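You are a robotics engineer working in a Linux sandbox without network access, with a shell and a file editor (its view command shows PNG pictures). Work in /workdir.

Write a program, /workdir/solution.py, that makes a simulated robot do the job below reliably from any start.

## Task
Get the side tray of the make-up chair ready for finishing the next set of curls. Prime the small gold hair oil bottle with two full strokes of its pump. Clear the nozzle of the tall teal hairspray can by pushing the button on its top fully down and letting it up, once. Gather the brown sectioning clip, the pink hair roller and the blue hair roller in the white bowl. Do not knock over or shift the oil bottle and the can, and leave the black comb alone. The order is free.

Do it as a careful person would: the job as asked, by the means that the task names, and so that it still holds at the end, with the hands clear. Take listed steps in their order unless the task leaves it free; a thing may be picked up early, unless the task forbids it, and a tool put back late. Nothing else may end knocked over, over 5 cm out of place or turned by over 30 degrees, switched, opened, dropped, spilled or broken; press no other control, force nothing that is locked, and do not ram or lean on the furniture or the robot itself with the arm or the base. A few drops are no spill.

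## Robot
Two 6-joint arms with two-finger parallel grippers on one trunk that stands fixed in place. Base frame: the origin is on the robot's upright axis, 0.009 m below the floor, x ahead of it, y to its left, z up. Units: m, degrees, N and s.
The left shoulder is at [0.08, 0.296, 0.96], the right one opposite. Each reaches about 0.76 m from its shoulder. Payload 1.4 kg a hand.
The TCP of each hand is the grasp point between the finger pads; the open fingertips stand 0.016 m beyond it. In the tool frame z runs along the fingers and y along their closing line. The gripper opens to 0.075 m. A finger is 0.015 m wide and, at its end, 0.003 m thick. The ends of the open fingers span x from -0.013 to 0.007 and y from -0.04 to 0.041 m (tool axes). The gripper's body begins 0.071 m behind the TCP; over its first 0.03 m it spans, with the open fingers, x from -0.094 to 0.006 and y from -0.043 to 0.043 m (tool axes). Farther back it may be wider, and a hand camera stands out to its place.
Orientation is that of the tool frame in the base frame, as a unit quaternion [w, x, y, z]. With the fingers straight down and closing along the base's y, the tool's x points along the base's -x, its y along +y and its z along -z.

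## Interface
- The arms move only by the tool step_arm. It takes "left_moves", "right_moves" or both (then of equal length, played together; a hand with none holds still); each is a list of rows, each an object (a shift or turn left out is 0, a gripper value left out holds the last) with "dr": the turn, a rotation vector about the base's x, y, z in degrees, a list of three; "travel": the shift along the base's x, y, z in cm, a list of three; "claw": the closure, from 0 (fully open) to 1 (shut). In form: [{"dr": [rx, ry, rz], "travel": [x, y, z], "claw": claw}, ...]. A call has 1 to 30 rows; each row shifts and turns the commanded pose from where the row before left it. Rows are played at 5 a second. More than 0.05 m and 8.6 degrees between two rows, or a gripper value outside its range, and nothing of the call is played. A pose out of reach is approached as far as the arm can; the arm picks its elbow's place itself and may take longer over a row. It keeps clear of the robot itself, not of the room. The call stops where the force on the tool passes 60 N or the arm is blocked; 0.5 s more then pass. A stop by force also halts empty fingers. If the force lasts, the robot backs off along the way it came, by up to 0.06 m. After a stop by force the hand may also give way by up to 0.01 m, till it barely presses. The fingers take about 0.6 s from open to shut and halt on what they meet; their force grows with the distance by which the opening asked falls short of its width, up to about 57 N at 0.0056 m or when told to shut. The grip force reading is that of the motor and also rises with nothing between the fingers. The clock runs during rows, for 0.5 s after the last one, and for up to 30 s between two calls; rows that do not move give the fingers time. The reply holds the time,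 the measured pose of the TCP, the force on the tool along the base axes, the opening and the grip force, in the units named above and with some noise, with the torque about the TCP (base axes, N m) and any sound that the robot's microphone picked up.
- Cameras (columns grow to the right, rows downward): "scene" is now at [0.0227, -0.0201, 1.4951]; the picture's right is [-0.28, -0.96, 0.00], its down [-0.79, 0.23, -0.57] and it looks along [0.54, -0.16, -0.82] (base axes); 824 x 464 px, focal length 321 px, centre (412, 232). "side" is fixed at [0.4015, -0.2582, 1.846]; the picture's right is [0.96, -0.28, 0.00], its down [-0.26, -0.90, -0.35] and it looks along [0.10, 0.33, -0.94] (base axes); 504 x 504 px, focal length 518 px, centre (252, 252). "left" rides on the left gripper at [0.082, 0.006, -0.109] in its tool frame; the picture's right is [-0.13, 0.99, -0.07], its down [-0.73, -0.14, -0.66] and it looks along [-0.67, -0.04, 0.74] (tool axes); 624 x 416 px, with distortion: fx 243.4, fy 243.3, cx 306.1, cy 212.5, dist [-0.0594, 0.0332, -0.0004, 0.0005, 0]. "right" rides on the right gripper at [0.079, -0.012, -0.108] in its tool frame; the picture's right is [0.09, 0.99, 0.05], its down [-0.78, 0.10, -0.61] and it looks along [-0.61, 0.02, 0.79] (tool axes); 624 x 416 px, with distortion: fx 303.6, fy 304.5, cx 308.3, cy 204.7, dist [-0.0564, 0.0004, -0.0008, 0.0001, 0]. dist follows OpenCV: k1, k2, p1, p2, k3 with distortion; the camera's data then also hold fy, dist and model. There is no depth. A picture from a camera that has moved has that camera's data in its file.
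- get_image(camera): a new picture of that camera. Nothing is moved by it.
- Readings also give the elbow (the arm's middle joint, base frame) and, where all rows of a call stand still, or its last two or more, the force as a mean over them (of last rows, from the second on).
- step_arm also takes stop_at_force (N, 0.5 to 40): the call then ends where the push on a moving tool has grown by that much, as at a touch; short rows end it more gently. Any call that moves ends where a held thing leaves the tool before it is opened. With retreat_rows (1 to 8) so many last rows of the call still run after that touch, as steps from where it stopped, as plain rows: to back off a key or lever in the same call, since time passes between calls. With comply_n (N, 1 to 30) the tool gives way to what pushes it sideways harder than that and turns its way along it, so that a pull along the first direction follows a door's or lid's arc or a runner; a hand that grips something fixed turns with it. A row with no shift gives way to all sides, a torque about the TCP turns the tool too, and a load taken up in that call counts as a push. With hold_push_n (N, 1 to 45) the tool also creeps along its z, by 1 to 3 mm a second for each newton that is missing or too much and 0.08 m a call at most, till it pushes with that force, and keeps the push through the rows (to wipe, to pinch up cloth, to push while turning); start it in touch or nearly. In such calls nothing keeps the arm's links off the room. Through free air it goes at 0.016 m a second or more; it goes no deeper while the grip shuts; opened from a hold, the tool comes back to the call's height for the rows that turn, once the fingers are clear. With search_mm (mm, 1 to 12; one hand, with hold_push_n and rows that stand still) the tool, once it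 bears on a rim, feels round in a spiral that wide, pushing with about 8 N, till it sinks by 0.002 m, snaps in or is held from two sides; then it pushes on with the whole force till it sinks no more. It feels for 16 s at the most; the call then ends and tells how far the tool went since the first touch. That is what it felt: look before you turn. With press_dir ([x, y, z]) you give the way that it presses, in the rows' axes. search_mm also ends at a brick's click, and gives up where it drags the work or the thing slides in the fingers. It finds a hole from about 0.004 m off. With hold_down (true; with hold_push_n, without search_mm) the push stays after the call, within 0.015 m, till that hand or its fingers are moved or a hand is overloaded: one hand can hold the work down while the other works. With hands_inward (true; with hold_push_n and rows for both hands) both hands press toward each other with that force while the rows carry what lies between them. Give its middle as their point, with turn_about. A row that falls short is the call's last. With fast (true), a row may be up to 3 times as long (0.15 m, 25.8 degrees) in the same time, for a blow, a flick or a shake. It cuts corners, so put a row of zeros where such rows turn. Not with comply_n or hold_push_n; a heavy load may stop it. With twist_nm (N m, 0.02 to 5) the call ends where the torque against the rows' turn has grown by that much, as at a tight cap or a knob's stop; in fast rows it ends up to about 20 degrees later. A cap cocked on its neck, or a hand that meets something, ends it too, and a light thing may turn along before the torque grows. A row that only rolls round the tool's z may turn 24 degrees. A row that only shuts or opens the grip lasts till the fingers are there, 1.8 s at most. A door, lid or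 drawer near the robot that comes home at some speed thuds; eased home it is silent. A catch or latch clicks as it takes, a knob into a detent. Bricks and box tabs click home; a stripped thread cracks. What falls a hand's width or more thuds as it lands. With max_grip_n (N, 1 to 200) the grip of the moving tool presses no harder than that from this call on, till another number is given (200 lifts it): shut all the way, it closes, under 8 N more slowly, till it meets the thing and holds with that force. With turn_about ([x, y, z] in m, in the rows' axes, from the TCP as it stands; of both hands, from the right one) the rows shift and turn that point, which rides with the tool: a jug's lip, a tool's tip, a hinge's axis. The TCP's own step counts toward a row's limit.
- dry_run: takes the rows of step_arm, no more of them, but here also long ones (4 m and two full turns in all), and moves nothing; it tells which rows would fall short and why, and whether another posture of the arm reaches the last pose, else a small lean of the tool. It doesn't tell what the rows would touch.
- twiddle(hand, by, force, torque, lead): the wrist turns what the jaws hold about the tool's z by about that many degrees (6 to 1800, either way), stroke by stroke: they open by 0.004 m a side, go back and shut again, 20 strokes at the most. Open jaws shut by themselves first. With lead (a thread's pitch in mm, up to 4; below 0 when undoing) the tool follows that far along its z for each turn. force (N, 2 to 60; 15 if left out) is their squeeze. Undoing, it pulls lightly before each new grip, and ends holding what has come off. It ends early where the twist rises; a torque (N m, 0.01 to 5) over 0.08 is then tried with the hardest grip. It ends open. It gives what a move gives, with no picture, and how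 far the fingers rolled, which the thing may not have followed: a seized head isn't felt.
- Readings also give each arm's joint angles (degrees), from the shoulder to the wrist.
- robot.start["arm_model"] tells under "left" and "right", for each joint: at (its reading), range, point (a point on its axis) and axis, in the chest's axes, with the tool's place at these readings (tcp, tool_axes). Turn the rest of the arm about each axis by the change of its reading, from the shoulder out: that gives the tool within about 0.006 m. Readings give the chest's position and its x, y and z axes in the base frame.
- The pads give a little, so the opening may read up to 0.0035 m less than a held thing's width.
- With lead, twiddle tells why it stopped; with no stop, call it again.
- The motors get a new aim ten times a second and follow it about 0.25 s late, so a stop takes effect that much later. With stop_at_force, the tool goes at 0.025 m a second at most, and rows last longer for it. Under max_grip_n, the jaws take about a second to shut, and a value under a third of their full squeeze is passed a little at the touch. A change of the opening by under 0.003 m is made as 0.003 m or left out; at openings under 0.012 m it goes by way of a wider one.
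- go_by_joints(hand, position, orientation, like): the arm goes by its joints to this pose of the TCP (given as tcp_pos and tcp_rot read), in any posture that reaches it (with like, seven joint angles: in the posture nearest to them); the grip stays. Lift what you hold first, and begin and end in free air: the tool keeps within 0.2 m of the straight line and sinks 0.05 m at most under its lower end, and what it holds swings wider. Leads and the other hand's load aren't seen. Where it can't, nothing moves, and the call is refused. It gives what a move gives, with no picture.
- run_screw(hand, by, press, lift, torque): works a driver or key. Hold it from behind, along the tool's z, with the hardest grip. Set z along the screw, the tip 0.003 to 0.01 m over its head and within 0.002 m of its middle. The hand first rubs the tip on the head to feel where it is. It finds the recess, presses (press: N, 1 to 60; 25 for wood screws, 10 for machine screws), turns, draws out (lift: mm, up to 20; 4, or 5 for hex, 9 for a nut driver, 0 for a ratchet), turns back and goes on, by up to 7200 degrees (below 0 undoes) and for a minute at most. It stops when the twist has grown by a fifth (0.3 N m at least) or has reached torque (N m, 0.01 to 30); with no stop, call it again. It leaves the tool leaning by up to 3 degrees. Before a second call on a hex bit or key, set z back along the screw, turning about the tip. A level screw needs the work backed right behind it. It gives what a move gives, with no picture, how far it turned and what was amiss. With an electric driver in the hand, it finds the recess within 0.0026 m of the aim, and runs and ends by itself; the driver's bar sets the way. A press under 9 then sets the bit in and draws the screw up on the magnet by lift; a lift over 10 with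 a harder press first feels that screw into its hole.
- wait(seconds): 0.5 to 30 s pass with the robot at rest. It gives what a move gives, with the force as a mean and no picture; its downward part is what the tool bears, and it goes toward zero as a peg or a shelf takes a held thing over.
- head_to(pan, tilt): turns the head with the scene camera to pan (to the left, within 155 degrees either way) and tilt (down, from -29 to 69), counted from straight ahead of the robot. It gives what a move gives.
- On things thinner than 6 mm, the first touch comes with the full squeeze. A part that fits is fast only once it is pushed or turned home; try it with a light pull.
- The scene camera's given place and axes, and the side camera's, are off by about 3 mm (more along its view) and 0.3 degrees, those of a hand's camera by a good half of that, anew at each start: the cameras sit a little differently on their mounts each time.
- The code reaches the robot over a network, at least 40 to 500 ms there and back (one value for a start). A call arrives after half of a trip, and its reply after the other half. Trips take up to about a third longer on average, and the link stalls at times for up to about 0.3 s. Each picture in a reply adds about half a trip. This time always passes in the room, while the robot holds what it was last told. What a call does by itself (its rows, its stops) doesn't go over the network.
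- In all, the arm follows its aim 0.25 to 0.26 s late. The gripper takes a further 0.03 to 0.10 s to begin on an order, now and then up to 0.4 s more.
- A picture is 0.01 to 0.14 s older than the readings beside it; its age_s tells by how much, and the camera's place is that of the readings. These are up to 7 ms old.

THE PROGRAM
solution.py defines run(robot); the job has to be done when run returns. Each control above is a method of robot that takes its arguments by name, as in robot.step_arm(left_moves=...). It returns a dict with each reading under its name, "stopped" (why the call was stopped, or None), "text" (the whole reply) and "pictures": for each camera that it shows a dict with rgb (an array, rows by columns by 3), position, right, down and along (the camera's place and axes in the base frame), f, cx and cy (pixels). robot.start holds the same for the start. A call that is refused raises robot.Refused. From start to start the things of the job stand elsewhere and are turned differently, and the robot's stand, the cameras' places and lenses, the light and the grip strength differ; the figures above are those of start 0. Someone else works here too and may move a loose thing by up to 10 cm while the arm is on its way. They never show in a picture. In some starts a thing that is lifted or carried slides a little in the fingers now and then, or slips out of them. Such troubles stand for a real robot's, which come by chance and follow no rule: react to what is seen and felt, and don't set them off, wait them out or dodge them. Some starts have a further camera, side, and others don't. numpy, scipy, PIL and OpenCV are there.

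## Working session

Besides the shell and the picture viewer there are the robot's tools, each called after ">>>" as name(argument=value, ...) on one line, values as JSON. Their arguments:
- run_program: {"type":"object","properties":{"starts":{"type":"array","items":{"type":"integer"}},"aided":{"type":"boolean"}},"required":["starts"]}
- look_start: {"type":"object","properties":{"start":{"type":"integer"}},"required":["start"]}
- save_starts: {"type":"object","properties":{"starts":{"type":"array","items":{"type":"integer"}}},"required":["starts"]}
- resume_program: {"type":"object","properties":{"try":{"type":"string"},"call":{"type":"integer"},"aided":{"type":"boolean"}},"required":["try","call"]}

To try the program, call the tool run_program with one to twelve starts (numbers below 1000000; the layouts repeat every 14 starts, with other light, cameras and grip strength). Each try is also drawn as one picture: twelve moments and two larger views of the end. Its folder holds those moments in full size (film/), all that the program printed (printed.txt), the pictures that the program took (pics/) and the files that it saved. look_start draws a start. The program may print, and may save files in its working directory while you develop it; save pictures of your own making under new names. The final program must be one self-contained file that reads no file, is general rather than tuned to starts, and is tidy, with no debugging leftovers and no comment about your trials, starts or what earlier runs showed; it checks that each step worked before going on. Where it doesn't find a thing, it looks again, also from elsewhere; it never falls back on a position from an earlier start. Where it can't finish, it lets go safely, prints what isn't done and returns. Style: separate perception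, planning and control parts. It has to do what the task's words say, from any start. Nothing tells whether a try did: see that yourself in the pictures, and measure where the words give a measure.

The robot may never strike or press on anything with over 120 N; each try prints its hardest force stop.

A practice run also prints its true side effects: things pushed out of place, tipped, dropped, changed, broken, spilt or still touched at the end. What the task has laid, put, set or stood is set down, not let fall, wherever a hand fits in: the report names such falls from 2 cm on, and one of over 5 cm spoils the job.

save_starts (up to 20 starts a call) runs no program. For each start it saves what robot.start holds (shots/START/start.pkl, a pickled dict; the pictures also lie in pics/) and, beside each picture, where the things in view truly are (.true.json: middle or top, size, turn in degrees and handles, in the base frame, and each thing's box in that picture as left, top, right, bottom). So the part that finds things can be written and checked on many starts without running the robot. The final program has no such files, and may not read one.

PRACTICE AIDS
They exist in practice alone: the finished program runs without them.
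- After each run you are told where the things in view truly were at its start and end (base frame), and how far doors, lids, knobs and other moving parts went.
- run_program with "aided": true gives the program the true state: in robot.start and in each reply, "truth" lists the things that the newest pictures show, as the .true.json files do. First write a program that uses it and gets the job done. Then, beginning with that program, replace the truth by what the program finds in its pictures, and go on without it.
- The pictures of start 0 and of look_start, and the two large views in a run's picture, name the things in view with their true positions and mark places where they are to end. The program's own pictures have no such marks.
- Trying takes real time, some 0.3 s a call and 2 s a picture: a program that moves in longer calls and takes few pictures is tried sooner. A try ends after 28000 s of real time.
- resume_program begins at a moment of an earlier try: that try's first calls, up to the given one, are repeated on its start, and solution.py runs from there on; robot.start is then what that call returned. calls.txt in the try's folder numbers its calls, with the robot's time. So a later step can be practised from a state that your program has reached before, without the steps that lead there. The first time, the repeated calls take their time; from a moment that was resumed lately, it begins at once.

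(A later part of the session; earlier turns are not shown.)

>>> run_program(starts=[210,211,212,213,214,215,216], aided=false)

```text
start 210: the program ran to its end; ended at 302 s after 156 calls; force stops 0; side effects: none; picture: runs/042_start210/film.png
truly, at the start (base frame, m): oil pump middle [0.682, -0.103, 0.908], slid to -0.0 (shut 0.0, open 0.007); teal hairspray button middle [0.703, -0.042, 1.014], slid to -0.0 (shut 0.0, open 0.003); sectioning clip middle [0.514, 0.134, 0.784], turned 90.0 degrees; tint bowl middle [0.579, 0.017, 0.808], turned 97.0 degrees; small hair roller middle [0.475, 0.063, 0.791], turned 97.0 degrees; medium hair roller middle [0.419, 0.121, 0.795], turned 97.0 degrees; brown clip jaw middle [0.525, 0.135, 0.784], turned to -0.0 degrees (shut 0.0, open 32.0); tail comb middle [0.632, 0.129, 0.779], turned 137.0 degrees; hair oil bottle middle [0.68, -0.105, 0.836], turned 127.0 degrees; firm hold hairspray can middle [0.703, -0.042, 0.891], turned 69.0 degrees
truly, at the end (base frame, m): oil pump middle [0.683, -0.103, 0.908], slid to -0.0 (shut 0.0, open 0.007); teal hairspray button middle [0.703, -0.042, 1.014], slid to -0.0 (shut 0.0, open 0.003); sectioning clip middle [0.575, 0.023, 0.805], turned 64.0 degrees; tint bowl middle [0.583, 0.016, 0.808], turned 96.0 degrees; small hair roller middle [0.564, 0.027, 0.795], turned 60.0 degrees; medium hair roller middle [0.603, 0.009, 0.799], turned 70.0 degrees
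truly, parts that move: oil pump slides from 0 (shut) to 7 (open) mm: -0 at the start, -0 to 6 on the way, -0 at the end; teal hairspray button slides from 0 (shut) to 3 (open) mm: -0 at the start, -0 to 3 on the way, -0 at the end; brown clip jaw turns from 0 (shut) to 32 (open) degrees: -0 at the start, -0 to -0 on the way, -0 at the end
The tray is ready.

start 211: the program ran to its end; ended at 282 s after 148 calls; force stops 0; side effects: none; picture: runs/042_start211/film.png
truly, at the start (base frame, m): oil pump middle [0.659, -0.279, 0.907], slid to -0.0 (shut 0.0, open 0.007); teal hairspray button middle [0.68, -0.218, 1.014], slid to -0.0 (shut 0.0, open 0.003); sectioning clip middle [0.491, -0.01, 0.783], turned 142.0 degrees; tint bowl middle [0.556, -0.159, 0.807], turned 97.0 degrees; small hair roller middle [0.452, -0.113, 0.79], turned 97.0 degrees; medium hair roller middle [0.396, -0.054, 0.794], turned 97.0 degrees; hair oil bottle middle [0.657, -0.281, 0.836], turned 127.0 degrees; firm hold hairspray can middle [0.68, -0.218, 0.89], turned 69.0 degrees; brown clip jaw middle [0.497, 0.0, 0.783], turned to -0.0 degrees (shut 0.0, open 32.0); tail comb middle [0.61, -0.047, 0.779], turned 137.0 degrees
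truly, at the end (base frame, m): oil pump middle [0.659, -0.279, 0.907], slid to -0.0 (shut 0.0, open 0.007); teal hairspray button middle [0.68, -0.218, 1.014], slid to -0.0 (shut 0.0, open 0.003); sectioning clip middle [0.558, -0.161, 0.803], turned -100.0 degrees; tint bowl middle [0.552, -0.163, 0.807], turned 92.0 degrees; small hair roller middle [0.531, -0.156, 0.795], turned 70.0 degrees; medium hair roller middle [0.576, -0.165, 0.799], turned 86.0 degrees
truly, parts that move: oil pump slides from 0 (shut) to 7 (open) mm: -0 at the start, -0 to 7 on the way, -0 at the end; teal hairspray button slides from 0 (shut) to 3 (open) mm: -0 at the start, -0 to 3 on the way, -0 at the end; brown clip jaw turns from 0 (shut) to 32 (open) degrees: -0 at the start, -0 to -0 on the way, -0 at the end
The tray is ready.

start 212: the program ran to its end; ended at 323 s after 159 calls; force stops 0; side effects: none; picture: runs/042_start212/film.png
truly, at the start (base frame, m): oil pump middle [0.707, -0.054, 0.899], slid to -0.0 (shut 0.0, open 0.007); teal hairspray button middle [0.73, 0.006, 1.006], slid to -0.0 (shut 0.0, open 0.003); sectioning clip middle [0.568, 0.211, 0.776], turned 137.0 degrees; tint bowl middle [0.608, 0.069, 0.8], turned 96.0 degrees; small hair roller middle [0.504, 0.117, 0.783], turned 96.0 degrees; medium hair roller middle [0.45, 0.177, 0.787], turned 96.0 degrees; brown clip jaw middle [0.575, 0.22, 0.776], turned to -0.0 degrees (shut 0.0, open 32.0); tail comb middle [0.664, 0.179, 0.771], turned 136.0 degrees; hair oil bottle middle [0.706, -0.056, 0.828], turned 126.0 degrees; firm hold hairspray can middle [0.73, 0.006, 0.883], turned 68.0 degrees
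truly, at the end (base frame, m): oil pump middle [0.707, -0.053, 0.899], slid to -0.0 (shut 0.0, open 0.007); teal hairspray button middle [0.73, 0.006, 1.006], slid to -0.0 (shut 0.0, open 0.003); sectioning clip middle [0.601, 0.063, 0.802], turned 127.0 degrees; tint bowl middle [0.607, 0.069, 0.8], turned 96.0 degrees; small hair roller middle [0.589, 0.057, 0.787], turned 123.0 degrees; medium hair roller middle [0.625, 0.081, 0.791], turned 125.0 degrees
truly, parts that move: oil pump slides from 0 (shut) to 7 (open) mm: -0 at the start, -0 to 1.3 on the way, -0 at the end; teal hairspray button slides from 0 (shut) to 3 (open) mm: -0 at the start, -0 to 0.8 on the way, -0 at the end; brown clip jaw turns from 0 (shut) to 32 (open) degrees: -0 at the start, -0 to -0 on the way, -0 at the end
Not done: the oil pump got 0 of 2 sure full strokes

start 213: the program ran to its end; ended at 309 s after 158 calls; force stops 0; side effects: none; picture: runs/042_start213/film.png
truly, at the start (base frame, m): oil pump middle [0.562, -0.165, 0.889], slid to -0.0 (shut 0.0, open 0.007); teal hairspray button middle [0.621, -0.138, 0.996], slid to -0.0 (shut 0.0, open 0.003); sectioning clip middle [0.638, 0.147, 0.766], turned 69.0 degrees; tint bowl middle [0.578, -0.007, 0.789], turned 51.0 degrees; small hair roller middle [0.539, 0.1, 0.773], turned 51.0 degrees; medium hair roller middle [0.542, 0.18, 0.776], turned 51.0 degrees; hair oil bottle middle [0.56, -0.164, 0.818], turned 81.0 degrees; firm hold hairspray can middle [0.621, -0.138, 0.872], turned 23.0 degrees; brown clip jaw middle [0.649, 0.144, 0.766], turned to -0.0 degrees (shut 0.0, open 32.0); tail comb middle [0.695, 0.031, 0.761], turned 91.0 degrees
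truly, at the end (base frame, m): oil pump middle [0.562, -0.165, 0.889], slid to -0.0 (shut 0.0, open 0.007); teal hairspray button middle [0.621, -0.138, 0.996], slid to -0.0 (shut 0.0, open 0.003); sectioning clip middle [0.579, -0.005, 0.787], turned -8.0 degrees; tint bowl middle [0.575, -0.012, 0.789], turned 51.0 degrees; small hair roller middle [0.579, 0.009, 0.777], turned -11.0 degrees; medium hair roller middle [0.572, -0.034, 0.781], turned -11.0 degrees
truly, parts that move: oil pump slides from 0 (shut) to 7 (open) mm: -0 at the start, -0 to 7 on the way, -0 at the end; teal hairspray button slides from 0 (shut) to 3 (open) mm: -0 at the start, -0 to 3 on the way, -0 at the end; brown clip jaw turns from 0 (shut) to 32 (open) degrees: -0 at the start, -0 to -0 on the way, -0 at the end
gather: stopped in row 8 (left hand): the held thing left the tool; the commanded pose is now the measured one
The tray is ready.

start 214: the program ran to its end; ended at 286 s after 138 calls; force stops 0; side effects: none; picture: runs/042_start214/film.png
truly, at the start (base frame, m): oil pump middle [0.538, -0.392, 0.901], slid to -0.0 (shut 0.0, open 0.007); teal hairspray button middle [0.569, -0.336, 1.007], slid to -0.0 (shut 0.0, open 0.003); sectioning clip middle [0.407, -0.113, 0.777], turned 139.0 degrees; tint bowl middle [0.458, -0.256, 0.801], turned 87.0 degrees; small hair roller middle [0.363, -0.192, 0.784], turned 87.0 degrees; medium hair roller middle [0.319, -0.125, 0.788], turned 87.0 degrees; hair oil bottle middle [0.536, -0.393, 0.83], turned 117.0 degrees; brown clip jaw middle [0.413, -0.103, 0.777], turned to -0.0 degrees (shut 0.0, open 32.0)
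truly, at the end (base frame, m): oil pump middle [0.535, -0.39, 0.901], slid to -0.0 (shut 0.0, open 0.007); teal hairspray button middle [0.569, -0.336, 1.007], slid to -0.0 (shut 0.0, open 0.003); sectioning clip middle [0.45, -0.251, 0.797], turned 61.0 degrees; tint bowl middle [0.45, -0.249, 0.801], turned 87.0 degrees; small hair roller middle [0.469, -0.261, 0.788], turned 59.0 degrees; medium hair roller middle [0.431, -0.239, 0.792], turned 61.0 degrees; brown clip jaw middle [0.458, -0.254, 0.804], turned to -0.0 degrees (shut 0.0, open 32.0); hair oil bottle middle [0.533, -0.391, 0.83], turned 117.0 degrees; firm hold hairspray can middle [0.569, -0.336, 0.884], turned 59.0 degrees
truly, parts that move: oil pump slides from 0 (shut) to 7 (open) mm: -0 at the start, -0 to 7 on the way, -0 at the end; teal hairspray button slides from 0 (shut) to 3 (open) mm: -0 at the start, -0 to 3 on the way, -0 at the end; brown clip jaw turns from 0 (shut) to 32 (open) degrees: -0 at the start, -0 to -0 on the way, -0 at the end
The tray is ready.

start 215: the program ran to its end; ended at 317 s after 155 calls; force stops 0; side effects: none; picture: runs/042_start215/film.png
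truly, at the start (base frame, m): oil pump middle [0.539, -0.058, 0.895], slid to -0.0 (shut 0.0, open 0.007); teal hairspray button middle [0.561, 0.002, 1.002], slid to -0.0 (shut 0.0, open 0.003); sectioning clip middle [0.372, 0.185, 0.771], turned -30.0 degrees; tint bowl middle [0.439, 0.065, 0.795], turned 95.0 degrees; small hair roller middle [0.337, 0.114, 0.778], turned 95.0 degrees; medium hair roller middle [0.283, 0.174, 0.782], turned 95.0 degrees; brown clip jaw middle [0.368, 0.175, 0.771], turned to -0.0 degrees (shut 0.0, open 32.0); tail comb middle [0.496, 0.175, 0.767], turned 135.0 degrees; hair oil bottle middle [0.537, -0.06, 0.824], turned 125.0 degrees; firm hold hairspray can middle [0.561, 0.002, 0.878], turned 67.0 degrees
truly, at the end (base frame, m): oil pump middle [0.537, -0.058, 0.895], slid to -0.0 (shut 0.0, open 0.007); teal hairspray button middle [0.561, 0.002, 1.002], slid to -0.0 (shut 0.0, open 0.003); sectioning clip middle [0.44, 0.067, 0.792], turned -108.0 degrees; tint bowl middle [0.441, 0.065, 0.795], turned 94.0 degrees; small hair roller middle [0.42, 0.073, 0.782], turned 71.0 degrees; medium hair roller middle [0.462, 0.059, 0.786], turned 75.0 degrees; brown clip jaw middle [0.431, 0.068, 0.799], turned to -0.0 degrees (shut 0.0, open 32.0); tail comb middle [0.496, 0.175, 0.767], turned 135.0 degrees
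truly, parts that move: oil pump slides from 0 (shut) to 7 (open) mm: -0 at the start, -0 to 6.6 on the way, -0 at the end; teal hairspray button slides from 0 (shut) to 3 (open) mm: -0 at the start, -0 to 3 on the way, -0 at the end; brown clip jaw turns from 0 (shut) to 32 (open) degrees: -0 at the start, -0 to -0 on the way, -0 at the end
The tray is ready.

start 216: the program ran to its end; ended at 288 s after 142 calls; force stops 0; side effects: none; picture: runs/042_start216/film.png
truly, at the start (base frame, m): oil pump middle [0.542, -0.338, 0.901], slid to -0.0 (shut 0.0, open 0.007); teal hairspray button middle [0.571, -0.281, 1.008], slid to -0.0 (shut 0.0, open 0.003); sectioning clip middle [0.419, -0.057, 0.778], turned -102.0 degrees; tint bowl middle [0.458, -0.204, 0.801], turned 88.0 degrees; small hair roller middle [0.362, -0.143, 0.785], turned 88.0 degrees; medium hair roller middle [0.315, -0.077, 0.788], turned 88.0 degrees; brown clip jaw middle [0.407, -0.056, 0.778], turned to -0.0 degrees (shut 0.0, open 32.0); hair oil bottle middle [0.54, -0.339, 0.83], turned 118.0 degrees
truly, at the end (base frame, m): oil pump middle [0.539, -0.337, 0.901], slid to -0.0 (shut 0.0, open 0.007); teal hairspray button middle [0.571, -0.281, 1.008], slid to -0.0 (shut 0.0, open 0.003); sectioning clip middle [0.461, -0.204, 0.799], turned -108.0 degrees; tint bowl middle [0.453, -0.203, 0.801], turned 87.0 degrees; small hair roller middle [0.473, -0.209, 0.789], turned 74.0 degrees; medium hair roller middle [0.433, -0.197, 0.792], turned 74.0 degrees; brown clip jaw middle [0.453, -0.202, 0.807], turned to -0.0 degrees (shut 0.0, open 32.0); hair oil bottle middle [0.537, -0.338, 0.83], turned 119.0 degrees; firm hold hairspray can middle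 [0.571, -0.281, 0.885], turned 60.0 degrees
truly, parts that move: oil pump slides from 0 (shut) to 7 (open) mm: -0 at the start, -0 to 7 on the way, -0 at the end; teal hairspray button slides from 0 (shut) to 3 (open) mm: -0 at the start, -0 to 3 on the way, -0 at the end; brown clip jaw turns from 0 (shut) to 32 (open) degrees: -0 at the start, -0 to -0 on the way, -0 at the end
The tray is ready.
```

View /workdir/runs/042_start212/film.png

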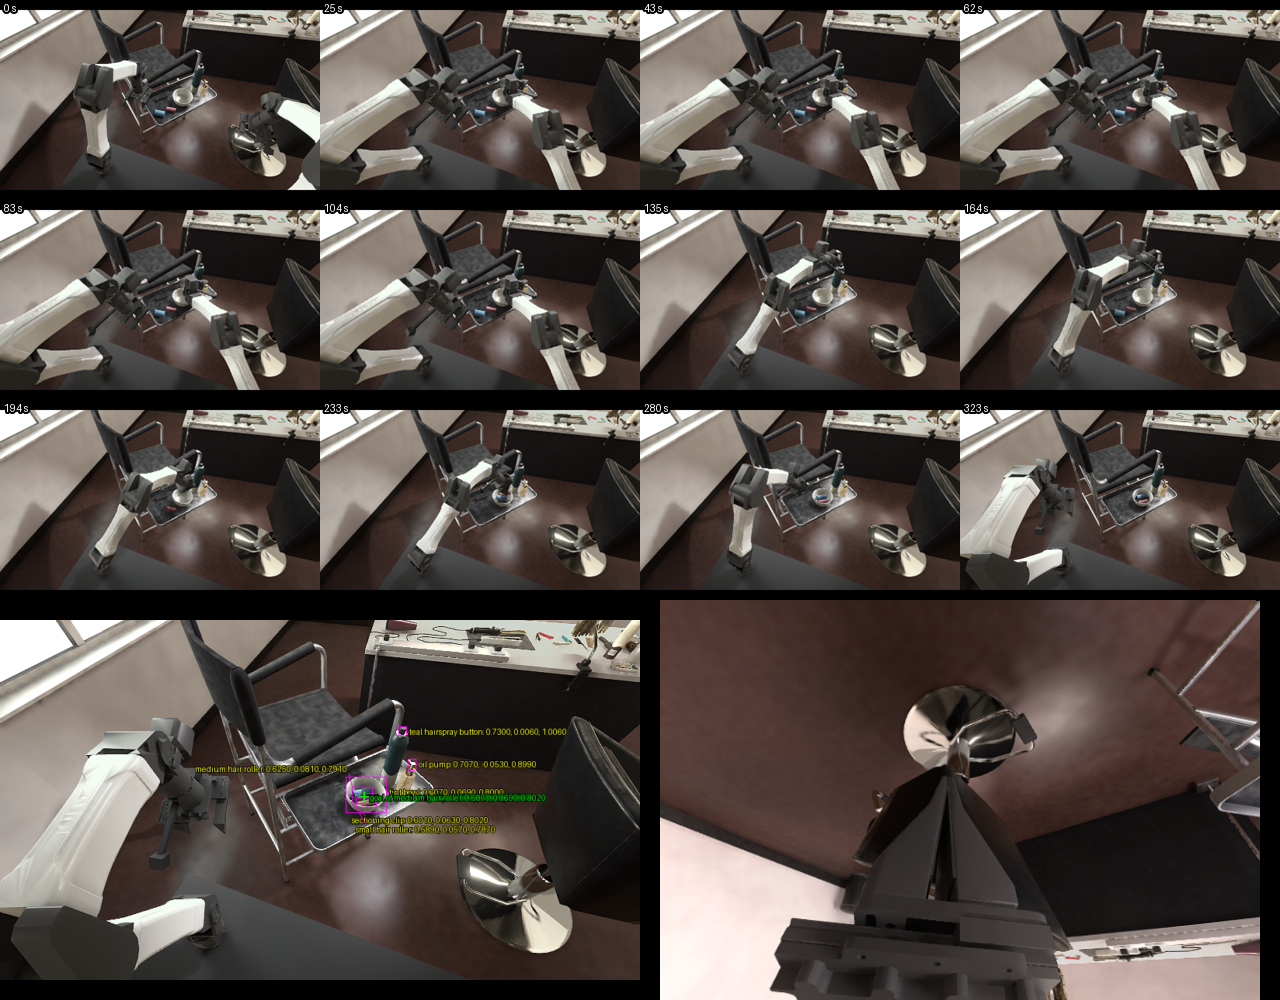

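```bash
cd /workdir && ls runs/042_start212 && sed -n 1,70p runs/042_start212/calls.txt | cut -c1-260
```

```text
calls.txt
film
film.png
pics
printed.txt
solution.py
1 8.4 s step_arm
2 12.4 s step_arm
3 12.5 s get_image
4 19.0 s step_arm
5 19.1 s get_image
6 21.7 s step_arm
7 23.2 s step_arm
8 23.3 s get_image
9 25.2 s step_arm
10 26.6 s step_arm
11 28.2 s step_arm
12 29.6 s step_arm
13 29.8 s get_image
14 32.1 s step_arm
15 33.9 s step_arm
16 35.3 s step_arm
17 35.4 s get_image
18 37.4 s step_arm
19 39.0 s step_arm
20 40.6 s step_arm
21 42.0 s step_arm
22 43.4 s step_arm
23 43.5 s get_image
24 45.4 s step_arm
25 46.8 s step_arm
26 48.2 s step_arm
27 49.7 s step_arm
28 49.8 s get_image
29 51.5 s step_arm
30 53.1 s step_arm
31 53.3 s get_image
32 56.4 s step_arm
33 56.5 s get_image
34 59.4 s step_arm
35 59.5 s get_image
36 62.4 s step_arm
37 62.5 s get_image
38 66.0 s step_arm
39 70.4 s step_arm
40 72.1 s step_arm
41 73.7 s step_arm
42 75.3 s step_arm
43 76.7 s step_arm
44 78.5 s step_arm
45 79.9 s step_arm
46 81.3 s step_arm
47 81.4 s get_image
48 83.2 s step_arm
49 84.8 s step_arm
50 84.9 s get_image
51 88.0 s step_arm
52 88.1 s get_image
53 91.0 s step_arm
54 91.2 s get_image
55 94.1 s step_arm
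56 94.2 s get_image
57 97.7 s step_arm
58 102.0 s step_arm
59 103.5 s step_arm
60 105.2 s step_arm
61 107.6 s step_arm
62 107.7 s get_image
63 115.0 s step_arm
64 116.4 s step_arm
65 120.6 s step_arm
66 120.8 s get_image
67 126.9 s step_arm
68 127.0 s get_image
69 129.0 s step_arm
70 131.0 s step_arm
```

```bash
cd /workdir && cat src/40_control.py
```

```text
# ======================================================================================
# Control
# ======================================================================================

GRIP_FORCE = 14.0
ROWS_PER_CALL = 30
MOST_TRIM = 2.5 * DEG
SHOULDER = np.eye(6)[1]


def tool_steps(side, path):
    """The tool's shifts and turns from each posture of a path to the next."""
    poses = pose_at(side, path)
    return (np.diff(poses.position, axis=0),
            rotation_vector(poses.rotation[1:] @ inverse(poses.rotation[:-1])))


def row_shares(side, path, longest_shift, longest_turn):
    """How many rows each step of a path takes."""
    shifts, turns = tool_steps(side, path)
    return np.maximum(norm(shifts) / longest_shift, norm(turns) / longest_turn)


class Arm:
    """Moves one arm. Poses are true ones, as its camera has located the hand."""

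    def __init__(self, robot, side):
        self.robot, self.side = robot, side
        self.read(robot.start)
        self.aim = self.joints
        self.trim = np.zeros(6)     # what has to be added to an aim to overcome the friction
        self.held = None
        self.stops = 0              # how many of its calls were stopped
        self.eye = HandEye(side, self.joints, self.opening,
                           robot.start["pictures"].get(side) or self.picture())

    def read(self, reply):
        """Takes a reply's readings. What the joints' rounding lost is made up from the TCP's."""
        side = self.side
        self.angles = reply[f"{side}_joint angles"]
        joints = (np.delete(self.angles, 2) - (0, 0, 0, 0, 90, 0)) * DEG
        if side == "left":
            joints *= (-1, 1, 1, 1, -1, -1)
        rotation = Rotation.from_quat(np.roll(reply[f"{side}_tcp_rot"], -1)).as_matrix()
        self.joints = joints_near(side, joints, Pose(np.array(reply[f"{side}_tcp_pos"]), rotation))
        self.opening = reply[f"{side}_grip_width"]

    @property
    def flex(self):
        return FLEX * (self.aim - self.joints)

    @property
    def pose(self):
        return self.eye.true_pose(self.joints - self.flex)

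    def picture(self):
        return self.robot.get_image(camera=self.side)["pictures"][self.side]

    def view(self):
        view = View(self.picture())
        self.joints = joints_near(self.side, self.joints, self.eye.read_pose(view))
        return self.eye.take(view, self.joints - self.flex, self.opening, load_balls(self.held))

    def send(self, aims, opening=None):
        """One call that goes through these joint aims."""
        rows = [{"travel": (100 * shift).round(5).tolist(), "dr": (twist / DEG).round(5).tolist()}
                for shift, twist in zip(*tool_steps(self.side, np.vstack([self.aim, aims])))]
        if opening is not None:
            rows[0]["claw"] = float(np.clip(1 - opening / FULL_OPENING, 0, 1))
        reply = self.robot.step_arm(**{f"{self.side}_moves": rows}, max_grip_n=GRIP_FORCE)
        self.read(reply)
        self.aim = aims[-1]
        if reply["stopped"] or "out of reach" in reply["text"]:
            self.stops += 1
            self.back_off()
            raise Trouble(reply["stopped"] or "a pose was out of reach")

    def back_off(self):
        """Raises the hand to a pose that is given outright, so that its aim is known again."""
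        aim = within_range(self.joints - 6 * DEG * SHOULDER)
        pose = pose_at(self.side, aim)
        self.aim, self.trim = self.joints, np.zeros(6)
        self.read(self.robot.go_by_joints(
            hand=self.side, position=pose.position.tolist(), like=list(self.angles),
            orientation=np.roll(Rotation.from_matrix(pose.rotation).as_quat(), 1).tolist()))
        self.aim = aim

    def play(self, aims, opening=None, still=2):
        """Goes through the joint aims, one for each row, and stays for some rows."""
        aims = np.vstack([*aims, *[aims[-1]] * still])
        for first in range(0, len(aims), ROWS_PER_CALL):
            self.send(aims[first:first + ROWS_PER_CALL], opening)

    def follow(self, path, pace, opening=None):
        """Eases along a path of joint aims; pace is the longest shift in a row."""
        marks = np.append(0, np.cumsum(row_shares(self.side, path, pace, 7.5 * DEG) + 1e-9))
        time = np.linspace(0, 1, int(1.5 * marks[-1]) + 3)[1:]
        places = marks[-1] * time ** 2 * (3 - 2 * time)
        self.play(np.column_stack([np.interp(places, marks, joint) for joint in path.T]), opening)

    def travel(self, path, opening=None):
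        self.trim = np.zeros(6)
        self.follow(np.vstack([self.aim, path[1:]]), 0.025 if self.held else 0.04, opening)

    def line_to(self, pose):
        """The joint aims along a straight line to a nearby pose."""
        begin = self.eye.true_pose(self.aim - self.trim)
        shares = np.linspace(0.1, 1, 10)[:, None]
        path = self.eye.joints_for(Pose(
            begin.position + shares * (pose.position - begin.position),
            Rotation.from_rotvec(shares * turn_between(begin, pose)).as_matrix() @ begin.rotation))
        return within_range(path + self.trim)

    def slide(self, pose, pace=0.012):
        self.follow(np.vstack([self.aim, self.line_to(pose)]), pace)

    def settle(self, pose, tolerance=0.0015, corrections=4):
        """Slides to a pose and makes up for what the soft joints fall short by."""
        self.slide(pose)
        for _ in range(corrections):
            if norm(pose.position - self.pose.position) < tolerance:
                return
            trim = self.trim + within_range(self.eye.joints_for(pose)) - self.joints + self.flex
            self.trim = trim / max(np.abs(trim).max() / MOST_TRIM, 1)
            self.slide(pose)

    def relax(self):
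        """Aims the joints where they are, so that their friction holds back no push."""
        self.trim = np.zeros(6)
        self.play([self.joints])

    def lift(self, height):
        pose, self.trim = self.pose, np.zeros(6)
        self.slide(pose.shifted(height * UP), pace=0.015)

    def set_opening(self, opening):
        self.play([self.aim], opening, still=3)


class Push:
    """Pushes straight down with a chosen force on what lies just under the fingertips.

    The joints are springs, so each is aimed beyond its place in step with its lever. The push
    then has no sideways part that would tip a bottle. The shoulder alone, which moves the hand
    plumb, follows what gives way; it is aimed farther by what its friction takes.
    """

    PACE = 0.016

    def __init__(self, arm, contact):
        self.arm = arm
        joints = arm.joints + arm.eye.error[:6]
        self.per_newton = (1 + FLEX) * trail_per_newton(arm.side, joints, contact)
        self.per_metre = SHOULDER / -levers(arm.side, joints, contact)[1, 2]
        self.most_lasting, self.most_passing, self.utmost = push_limits(
            arm.side, arm.joints, arm.eye.error[:6], contact, 0.9 * JOINT_RESERVE)
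        self.most_lasting *= 0.9 ** arm.stops
        self.friction = np.zeros(6)
        self.touch, self.level = arm.joints, arm.pose.position[2]
        self.states = [(0.0, 0.0)]      # force and depth below the touch, for each step made

    def nod(self, height):
        """Brings the hand to a height by the shoulder; gives what the friction took."""
        arm = self.arm
        way = np.sign(arm.pose.position[2] - height)
        aim = arm.aim + (arm.joints + way * 0.3 * DEG - arm.aim) * SHOULDER
        for _ in range(8):
            aim = aim + (arm.pose.position[2] - height) * self.per_metre
            arm.play(np.linspace(arm.aim, aim, 4)[1:])
            if way * (arm.pose.position[2] - height) < 0.0012:
                break
        return way * np.clip(way * (arm.aim - arm.joints), 0, 1.6 * DEG) * SHOULDER

    def touch_down(self, gap):
        self.level = self.arm.pose.position[2] - gap
        self.friction = self.nod(self.level + 0.001)
        self.touch = self.arm.joints

    def aims_for(self, states, friction):
        return self.touch + np.array(states) @ (self.per_newton, self.per_metre) + friction

    def rise_to(self, force, depth):
        """Pushes harder, expecting the fingers to end at about this depth."""
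        self.states.append((force, depth))
        goal = self.aims_for((force, depth), self.friction)
        self.arm.follow(np.linspace(self.arm.aim, goal, 4), self.PACE)

    def bear_down(self, force, depth):
        """Gives one firmer push and eases off in the same call; gives the force reached."""
        arm, (force_now, depth_now) = self.arm, self.states[-1]
        calm = force < 0.82 * self.most_passing
        one_newton = np.array([arm.aim, arm.aim + self.per_newton])
        step = (0.5 if calm else 1) / row_shares(arm.side, one_newton, 0.046, 8.3 * DEG)[0]
        top = min(force, self.most_passing + 0.8 * step, self.utmost)
        forces = np.concatenate([np.arange(top, force_now, -step)[::-1], [top] * (2 if calm else 0),
                                 np.arange(top, 0.85 * force_now, -step) - step])
        depths = np.interp(forces, (force_now, force), (depth_now, depth))
        arm.play(self.aims_for(np.column_stack([forces, depths]), self.friction))
        return top

    def let_up(self, gap):
        """Goes back through the states of the push, and lifts off."""
        arm = self.arm
        if len(self.states) > 1 and arm.pose.position[2] < self.level + gap:
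            aims = self.aims_for(self.states[-2::-1], -self.friction)
            arm.follow(np.vstack([arm.aim, aims]), self.PACE)
        if arm.pose.position[2] < self.level + gap:
            self.nod(self.level + gap)
        arm.trim = np.clip(arm.aim - arm.joints, -MOST_TRIM, MOST_TRIM)
```

```bash
cd /workdir && cat src/12_arm_model.py && cat exp/dev.py && ls exp
```

```text
# The arm's joints: swing, shoulder, elbow, wrist pitch, wrist yaw, roll. Each turns about its
# axis and carries a link to the next; the last link ends at the TCP.
ARM_BASES = {"left": np.array([0.06, 0.3, 0.96]), "right": np.array([0.06, -0.3, 0.96])}
JOINT_AXES = np.array([UP, EY, EY, EY, EX, UP])
LINKS = np.array([(0.02, 0, 0), (0, 0, 0.264), (-0.06, 0, 0.245), (0, 0, 0.074), (0, 0, 0),
                  (0.044, 0, 0.1663)])
JOINT_LOW = np.array([-120, -80, 31, -82, -80, -112]) * DEG
JOINT_HIGH = np.array([120, 110, 160, 82, 80, 112]) * DEG
JOINT_RESERVE = np.array([5, 5, 8, 5, 5, 5]) * DEG      # beyond these limits, for corrections
STIFFNESS = np.array([80, 80, 80, 10, 10, 10])          # N m per radian that a joint trails its aim
FLEX = 0.056            # the links give by this share of the joints' trail, unseen in the readings
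# An arm counts as blocked if a call ends with the hand much farther behind its aim than this,
HAND_TRAIL, HAND_TURN_TRAIL = 0.175, 29 * DEG
# or if a joint is farther behind than this for over half a second.
JOINT_TRAIL = 28.5 * DEG
ROBOT_PLATE = ((0.04, 0, 0.86), (0.13, 0.46, 0.035))    # middle and half size


def chain(side, joints):
    """The places of the six joints and the TCP, and the frame that follows each joint."""
    places = [np.broadcast_to(ARM_BASES[side], joints.shape[:-1] + (3,))]
    frames = [np.eye(3)]
    for i, (axis, link) in enumerate(zip(JOINT_AXES, LINKS)):
        frames.append(frames[-1] @ turn(axis, joints[..., i]))
        places.append(places[-1] + frames[-1] @ link)
    return np.stack(places, -2), np.stack(frames[1:], -3)


def pose_at(side, joints):
    places, frames = chain(side, joints)
    return Pose(places[..., -1, :], frames[..., -1, :, :])


def joints_at(side, pose):
    """The joints for a pose, elbow up. Out of reach, the elbow comes out beyond its limit."""
    wrist = pose.position - pose.rotation @ LINKS[5] - ARM_BASES[side]
    swing = bearing(wrist)
    local = turn(UP, -swing) @ pose.rotation
    pitch = np.arctan2(local[..., 0, 2], local[..., 2, 2]) % (2 * np.pi)
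    out = norm(wrist[..., :2]) - LINKS[0, 0] - LINKS[3, 2] * np.sin(pitch)
    up = wrist[..., 2] - LINKS[3, 2] * np.cos(pitch)
    upper, fore = norm(LINKS[1:3])
    cosine = (out ** 2 + up ** 2 - upper ** 2 - fore ** 2) / (2 * upper * fore)
    bend = np.arccos(np.clip(cosine, -1, 1))
    shoulder = np.arctan2(out, up) - np.arctan2(fore * np.sin(bend), upper + fore * np.cos(bend))
    elbow = bend - np.arctan2(LINKS[2, 0], LINKS[2, 2])
    return np.stack([swing, shoulder, elbow, pitch - shoulder - elbow,
                     -np.arcsin(np.clip(local[..., 1, 2], -1, 1)),
                     np.arctan2(local[..., 1, 0], local[..., 1, 1])], -1)


def within_range(joints):
    """The joints held to their ranges. Bending the elbow draws the hand in without lowering it."""
    low, high = JOINT_LOW - JOINT_RESERVE, JOINT_HIGH + JOINT_RESERVE
    too_straight = np.maximum(low[2] - joints[..., 2:3], 0)
    return np.clip(joints + too_straight * (0, -0.56, 1, -0.44, 0, 0), low, high)


def levers(side, joints, point):
    """How a point of the tool frame moves with each joint: one row for each joint."""
    places, frames = chain(side, joints)
    place = places[..., -1:, :] + rotate(frames[..., -1:, :, :], point)
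    return np.cross(rotate(frames, JOINT_AXES), place - places[..., :-1, :])


def joints_near(side, joints, pose):
    """The joints, changed a little to give a pose that is close to theirs."""
    now = pose_at(side, joints)
    axes = rotate(chain(side, joints)[1], JOINT_AXES)
    slopes = np.hstack([levers(side, joints, np.zeros(3)), 0.1 * axes])
    lack = np.append(pose.position - now.position, 0.1 * turn_between(now, pose))
    return joints + np.linalg.solve(slopes @ slopes.T + 0.03 ** 2 * np.eye(6), slopes @ lack)


def trail_per_newton(side, joints, point):
    """By how much each joint trails its aim when a point of the tool pushes down."""
    return -levers(side, joints, point)[..., 2] / STIFFNESS


def push_limits(side, joints, offsets, point, reserve=0.0):
    """Bounds on a downward push, for joints that are off their readings by the offsets.

    They are the hardest push that a call may end with, the hardest that may be held within a
    call, and the one that takes a joint's aim to the end of its range.
    """
    posture = joints + offsets
    trail = trail_per_newton(side, posture, point)
    shift = norm((trail[..., None] * levers(side, posture, np.zeros(3))).sum(-2))
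    twist = norm((trail[..., None] * rotate(chain(side, posture)[1], JOINT_AXES)).sum(-2))
    room = np.where(trail > 0, JOINT_HIGH - joints, joints - JOINT_LOW) + reserve
    utmost = 1 / ((1 + FLEX) * np.abs(trail) / np.maximum(room, 0.001)).max(-1)
    passing = JOINT_TRAIL / np.abs(trail).max(-1)
    lasting = np.min([HAND_TRAIL / shift, HAND_TURN_TRAIL / twist, 0.9 * passing], 0)
    return np.minimum([lasting, passing, utmost], utmost)


def tool_rotation(direction, tilt, roll=0.0):
    """Fingers that point down, swung forward by the tilt toward a compass direction."""
    return turn(UP, direction) @ turn(EY, np.pi - tilt) @ turn(UP, roll)


def beads(corners, radius, spacing):
    """Balls along a polyline, as rows of x, y, z and radius."""
    centres = np.vstack([corners[0], along_lines(corners, spacing)[0]])
    return np.column_stack([centres, np.full(len(centres), radius)])


FULL_OPENING = 0.075
# A finger's parts are given for the one on the tool's +y side, with the gripper shut.
FINGER_END = xyz(*combinations([-0.005, 0.0062], [0, 0.003], [0.016]))
FINGER_TIP = np.array([0.0005, 0.003, 0.0167])
FINGER_BACK = np.array([0.0, 0.0035, 0.0137])
FINGER_EDGE = np.array([(0, 0.0294, -0.045), (0.004, 0.0093, -0.0084), (0.0062, 0.003, 0.016),
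                        (0.0062, 0, 0.016), (-0.0049, 0, 0.016), (-0.0408, 0, -0.035)])
FINGER_HULL = np.array([(0.007, -0.001, 0.018), (0.007, 0.005, 0.018), (-0.01, -0.001, 0.016),
                        (-0.06, -0.001, -0.05), (-0.06, 0.034, -0.055), (0, 0.033, -0.043),
                        (0, 0.035, -0.075)])
PALM_HULL = xyz(*combinations([-0.05, 0.002], [-0.06, 0.06], [-0.058, -0.12]))
FINGER_BALLS = np.vstack([
    beads([(0.004, 0.001, 0.014), (0.002, 0.007, -0.008), (-0.002, 0.028, -0.046)], 0.0025, 0.008),
    beads([(-0.004, 0.001, 0.013), (-0.038, 0.005, -0.036), (-0.07, 0.008, -0.058)], 0.004, 0.012),
    beads([(-0.022, 0.01, -0.025), (-0.022, 0.024, -0.055)], 0.005, 0.012),
    beads([(-0.005, 0.024, -0.056), (-0.005, 0.024, -0.068), (-0.1, 0.018, -0.07)], 0.009, 0.016)])
PALM_BALLS = np.vstack([
    beads([(-0.006, 0.038, -0.085), (-0.088, 0.036, -0.085), (-0.088, -0.036, -0.085),
           (-0.006, -0.038, -0.085), (-0.006, 0.038, -0.085)], 0.015, 0.02),
    beads([(-0.044, 0, -0.115), (-0.044, 0, -0.19)], 0.038, 0.03),
    beads([(0.01, 0, -0.118), (0.06, 0, -0.118)], 0.015, 0.025),
    (0.089, 0, -0.118, 0.028)])
LINK_BALLS = {1: beads([(0, 0, 0.264), (0, 0, 0.05)], 0.055, 0.06),
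              2: beads([(-0.06, 0, 0), (-0.06, 0, 0.245)], 0.05, 0.05),
              3: beads([(-0.08, 0, 0.065), (-0.06, 0, 0.01), (0, 0, 0), (0, 0, 0.07)], 0.046, 0.04)}
NO_LOAD = np.empty((0, 4))


def both_fingers(rows, opening):
    """A finger's points or balls at this opening, and those of the other finger."""
    one, other = rows.copy(), rows.copy()
    one[:, 1] += opening / 2
    other[:, 1] = -one[:, 1]
    return one, other


def arm_rods(side, joints):
    """A few capsules that enclose an arm, for the other one to keep away from."""
    places, frames = chain(side, joints)
    palm, camera = Pose(places[-1], frames[-1]).to_base(xyz([-0.04, 0.085], 0, [-0.06, -0.118]))
    return [(places[1], places[2], 0.06), (places[2], places[3], 0.08), (places[3], palm, 0.085),
            (palm, camera, 0.035)]


def arm_balls(side, joints, opening, load=NO_LOAD):
    """Centres and radii of balls that stand for the arm, the hand and what it holds."""
    places, frames = chain(side, joints)
    hand = np.vstack([*both_fingers(FINGER_BALLS, opening), PALM_BALLS, load])
    groups = {**LINK_BALLS, 5: hand + (*LINKS[5], 0)}
    centres = [Pose(places[..., link, :], frames[..., link, :, :]).to_base(balls[:, :3])
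               for link, balls in groups.items()]
    return np.concatenate(centres, -2), np.vstack(list(groups.values()))[:, 3]




# ---- development wrapper
import pickle, time
np.set_printoptions(suppress=True,linewidth=250)
LOG=[];_run=run;_print=print;TXT=[]
def print(*a): TXT.append(' '.join(map(str,a)))
class Rec:
    def __init__(s,r): s.r=r; s.start=r.start; s.Refused=r.Refused; LOG.append(('start',{},r.start)); s.last=dict(r.start); s.T={t['name']:t for t in r.start.get('truth',[])}
    def __getattr__(s,n):
        f=getattr(s.r,n)
        def g(**k):
            o=f(**k); LOG.append((n,k,o)); s.last.update(o); s.T.update({t['name']:t for t in o.get('truth',[])})
            return o
        return g
SHORT={CAN:'can',BOTTLE:'bot',BOWL:'bowl',BLUE_ROLLER:'blue',PINK_ROLLER:'pink',CLIP:'clip',TRAY:'tray'}
TN={CAN:'teal hairspray button',BOTTLE:'hair oil bottle',BOWL:'tint bowl',BLUE_ROLLER:'medium hair roller',PINK_ROLLER:'small hair roller',CLIP:'sectioning clip'}
def overlay(view,things,name):
    im=view.rgb[:,:,::-1].astype(np.uint8).copy()
    cv2.drawContours(im,cv2.findContours(view.covered,cv2.RETR_LIST,1)[0],-1,(0,0,255))
    for t in things:
        _,px,_,_,sh=traced(view,t,things)
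        for p in px[sh]: cv2.circle(im,tuple(np.rint(p*8).astype(int).tolist()),6,(0,255,0),-1,cv2.LINE_AA,3)
    cv2.putText(im,name,(5,18),0,.6,(0,255,255),2);cv2.imwrite(f'o_{name}.jpg',im)
def wrap(cls,name,after):
    f=getattr(cls,name)
    def g(*a,**k):
        t=time.process_time();o=f(*a,**k);after(o,time.process_time()-t,*a,**k);return o
    g.__name__=name;setattr(cls,name,g)
def _learn(o,dt,eye,view,scene):
    v=view.placed(*eye.camera());ts=[*scene.things.values(),scene.tray]
    print(f'  #{len(LOG)-1} look {eye.side[0]} t={REC.last["clock"]:.0f} err',(eye.error[:6]/DEG).round(1),(eye.error[6:]*1000).round(),' '.join('%s %.2f/%.1f'%(SHORT[t.kind],*edge_score(v,t,ts,2)) for t in ts if edge_score(v,t,ts,2)[1]>.1),'miss',[SHORT[k] for k in scene.missing],f'{dt:.1f}s')
    overlay(v,ts,f'{len(LOG)-1:03d}')
wrap(HandEye,'learn',_learn)
STATES=[];_l2=HandEye.learn
def _dump(eye,scene): return dict(eye={k:(tuple(v) if isinstance(v,Pose) else copy.copy(v)) for k,v in vars(eye).items()},things={SHORT[t.kind]:(t.position,t.yaw,t.scale,scene.doubts[t.kind]) for t in [*scene.things.values(),scene.tray]},missing=[SHORT[k] for k in scene.missing])
def _l3(eye,view,scene):
    b=_dump(eye,scene);o=_l2(eye,view,scene);STATES.append((len(LOG)-1,np.packbits(view.covered),b,_dump(eye,scene)));return o
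HandEye.learn=_l3
_st=search_tray
def search_tray(view,kind,*a,**k):
    t=time.process_time();o=_st(view,kind,*a,**k);tr=REC.T.get(TN[kind])
    if o[0] is not None: print(f'  search {SHORT[kind]} {o[1]:.2f} at',o[0].position.round(3),f'{o[0].yaw/DEG:.0f}','true',tr and (tr['centre'],tr.get('yaw')),f'{time.process_time()-t:.1f}s');return o
def _choose(p,dt,job,*a):
    pl=job.planner(p.side);R=p.target.rotation
    print(f'plan {p.side} cost {p.cost:.2f} at',p.target.position.round(3),f'tilt {np.arccos(-R[2,2].clip(-1,1))/DEG:.0f} q',(pl.eye.joints_for(p.target)/DEG).round(),f'{dt:.1f}s')
wrap(Job,'choose',_choose)
wrap(Arm,'settle',lambda o,dt,arm,pose,*a,**k:print(f'   #{len(LOG)-1} settle',((arm.pose.position-pose.position)*1000).round(1),'trim',(arm.trim/DEG).round(1),'F',REC.last.get(arm.side+'_mean force')))
wrap(Arm,'set_opening',lambda o,dt,arm,w:print(f'   #{len(LOG)-1} opening {w:.3f} ->',arm.opening,REC.last[arm.side+'_finger_force'],arm.held and REC.T.get(TN[arm.held.kind],{}).get('centre')))
def _push(o,dt,p,f,*a):
    print(f'   #{len(LOG)-1} push {f:.1f}{"*%.2f"%o if o else ""}/{p.most_lasting:.0f},{p.most_passing:.0f} F',REC.last.get(p.arm.side+'_mean force'),'lag',((p.arm.aim-p.arm.joints)/DEG).round(1),[(REC.T[n]['now'],REC.T[n]['handles'][0]) for n in ['oil pump' if p.arm.pose.position[2]<.97 else 'teal hairspray button'] if n in REC.T])
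wrap(Push,'touch_down',_push);wrap(Push,'let_up',_push);wrap(Push,'rise_to',_push);wrap(Push,'bear_down',_push)
wrap(Push,'nod',lambda o,dt,p,d:print(f'   #{len(LOG)-1} nod {(p.arm.pose.position[2]-d)*1000:.1f} {o[1]/DEG:.2f}'))
wrap(Arm,'back_off',lambda o,dt,a:print(f'   #{len(LOG)-1} back_off'))
ONLY=None
if ONLY=='press': Job.gather=lambda s,k:None
if ONLY=='gather': Job.work=lambda s,p:s.strokes[p].extend([True]*p.strokes)
def _at(th,dt,job,arm,kind):
    if kind in (CAN,BOTTLE):
        off=arm.pose.to_base((PUSH_STYLES[PUMP if kind is BOTTLE else BUTTON][0]*(1,-np.sign(arm.pose.rotation[2,1]),1))[None])[0]-th.to_base((PUMP if kind is BOTTLE else BUTTON).top*UP[None])[0]
        print('     tip',(off@turn(UP,bearing(arm.pose.rotation[:,2]))*1000).round(1),f'scale {th.scale:.3f}')
wrap(Job,'look_at',_at)
def run(robot):
    global REC
    REC=Rec(robot)
    try: _run(REC)
    finally:
        pickle.dump(STATES,open('states.pkl','wb'));pickle.dump(LOG,open('log.pkl','wb'));open('dev.txt','w').write('\n'.join(TXT)+'\n')
        _print('\n'.join(t[:160] for t in TXT if not t.startswith((' ','plan'))))
base.py
dev.py
drop.py
e1.py
e10.py
e11.py
e12.py
e2.py
e3.py
e4.py
e5.py
e6.py
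e7.py
e8.py
e9.py
ja.py
lock.py
src_v1
src_v2
```

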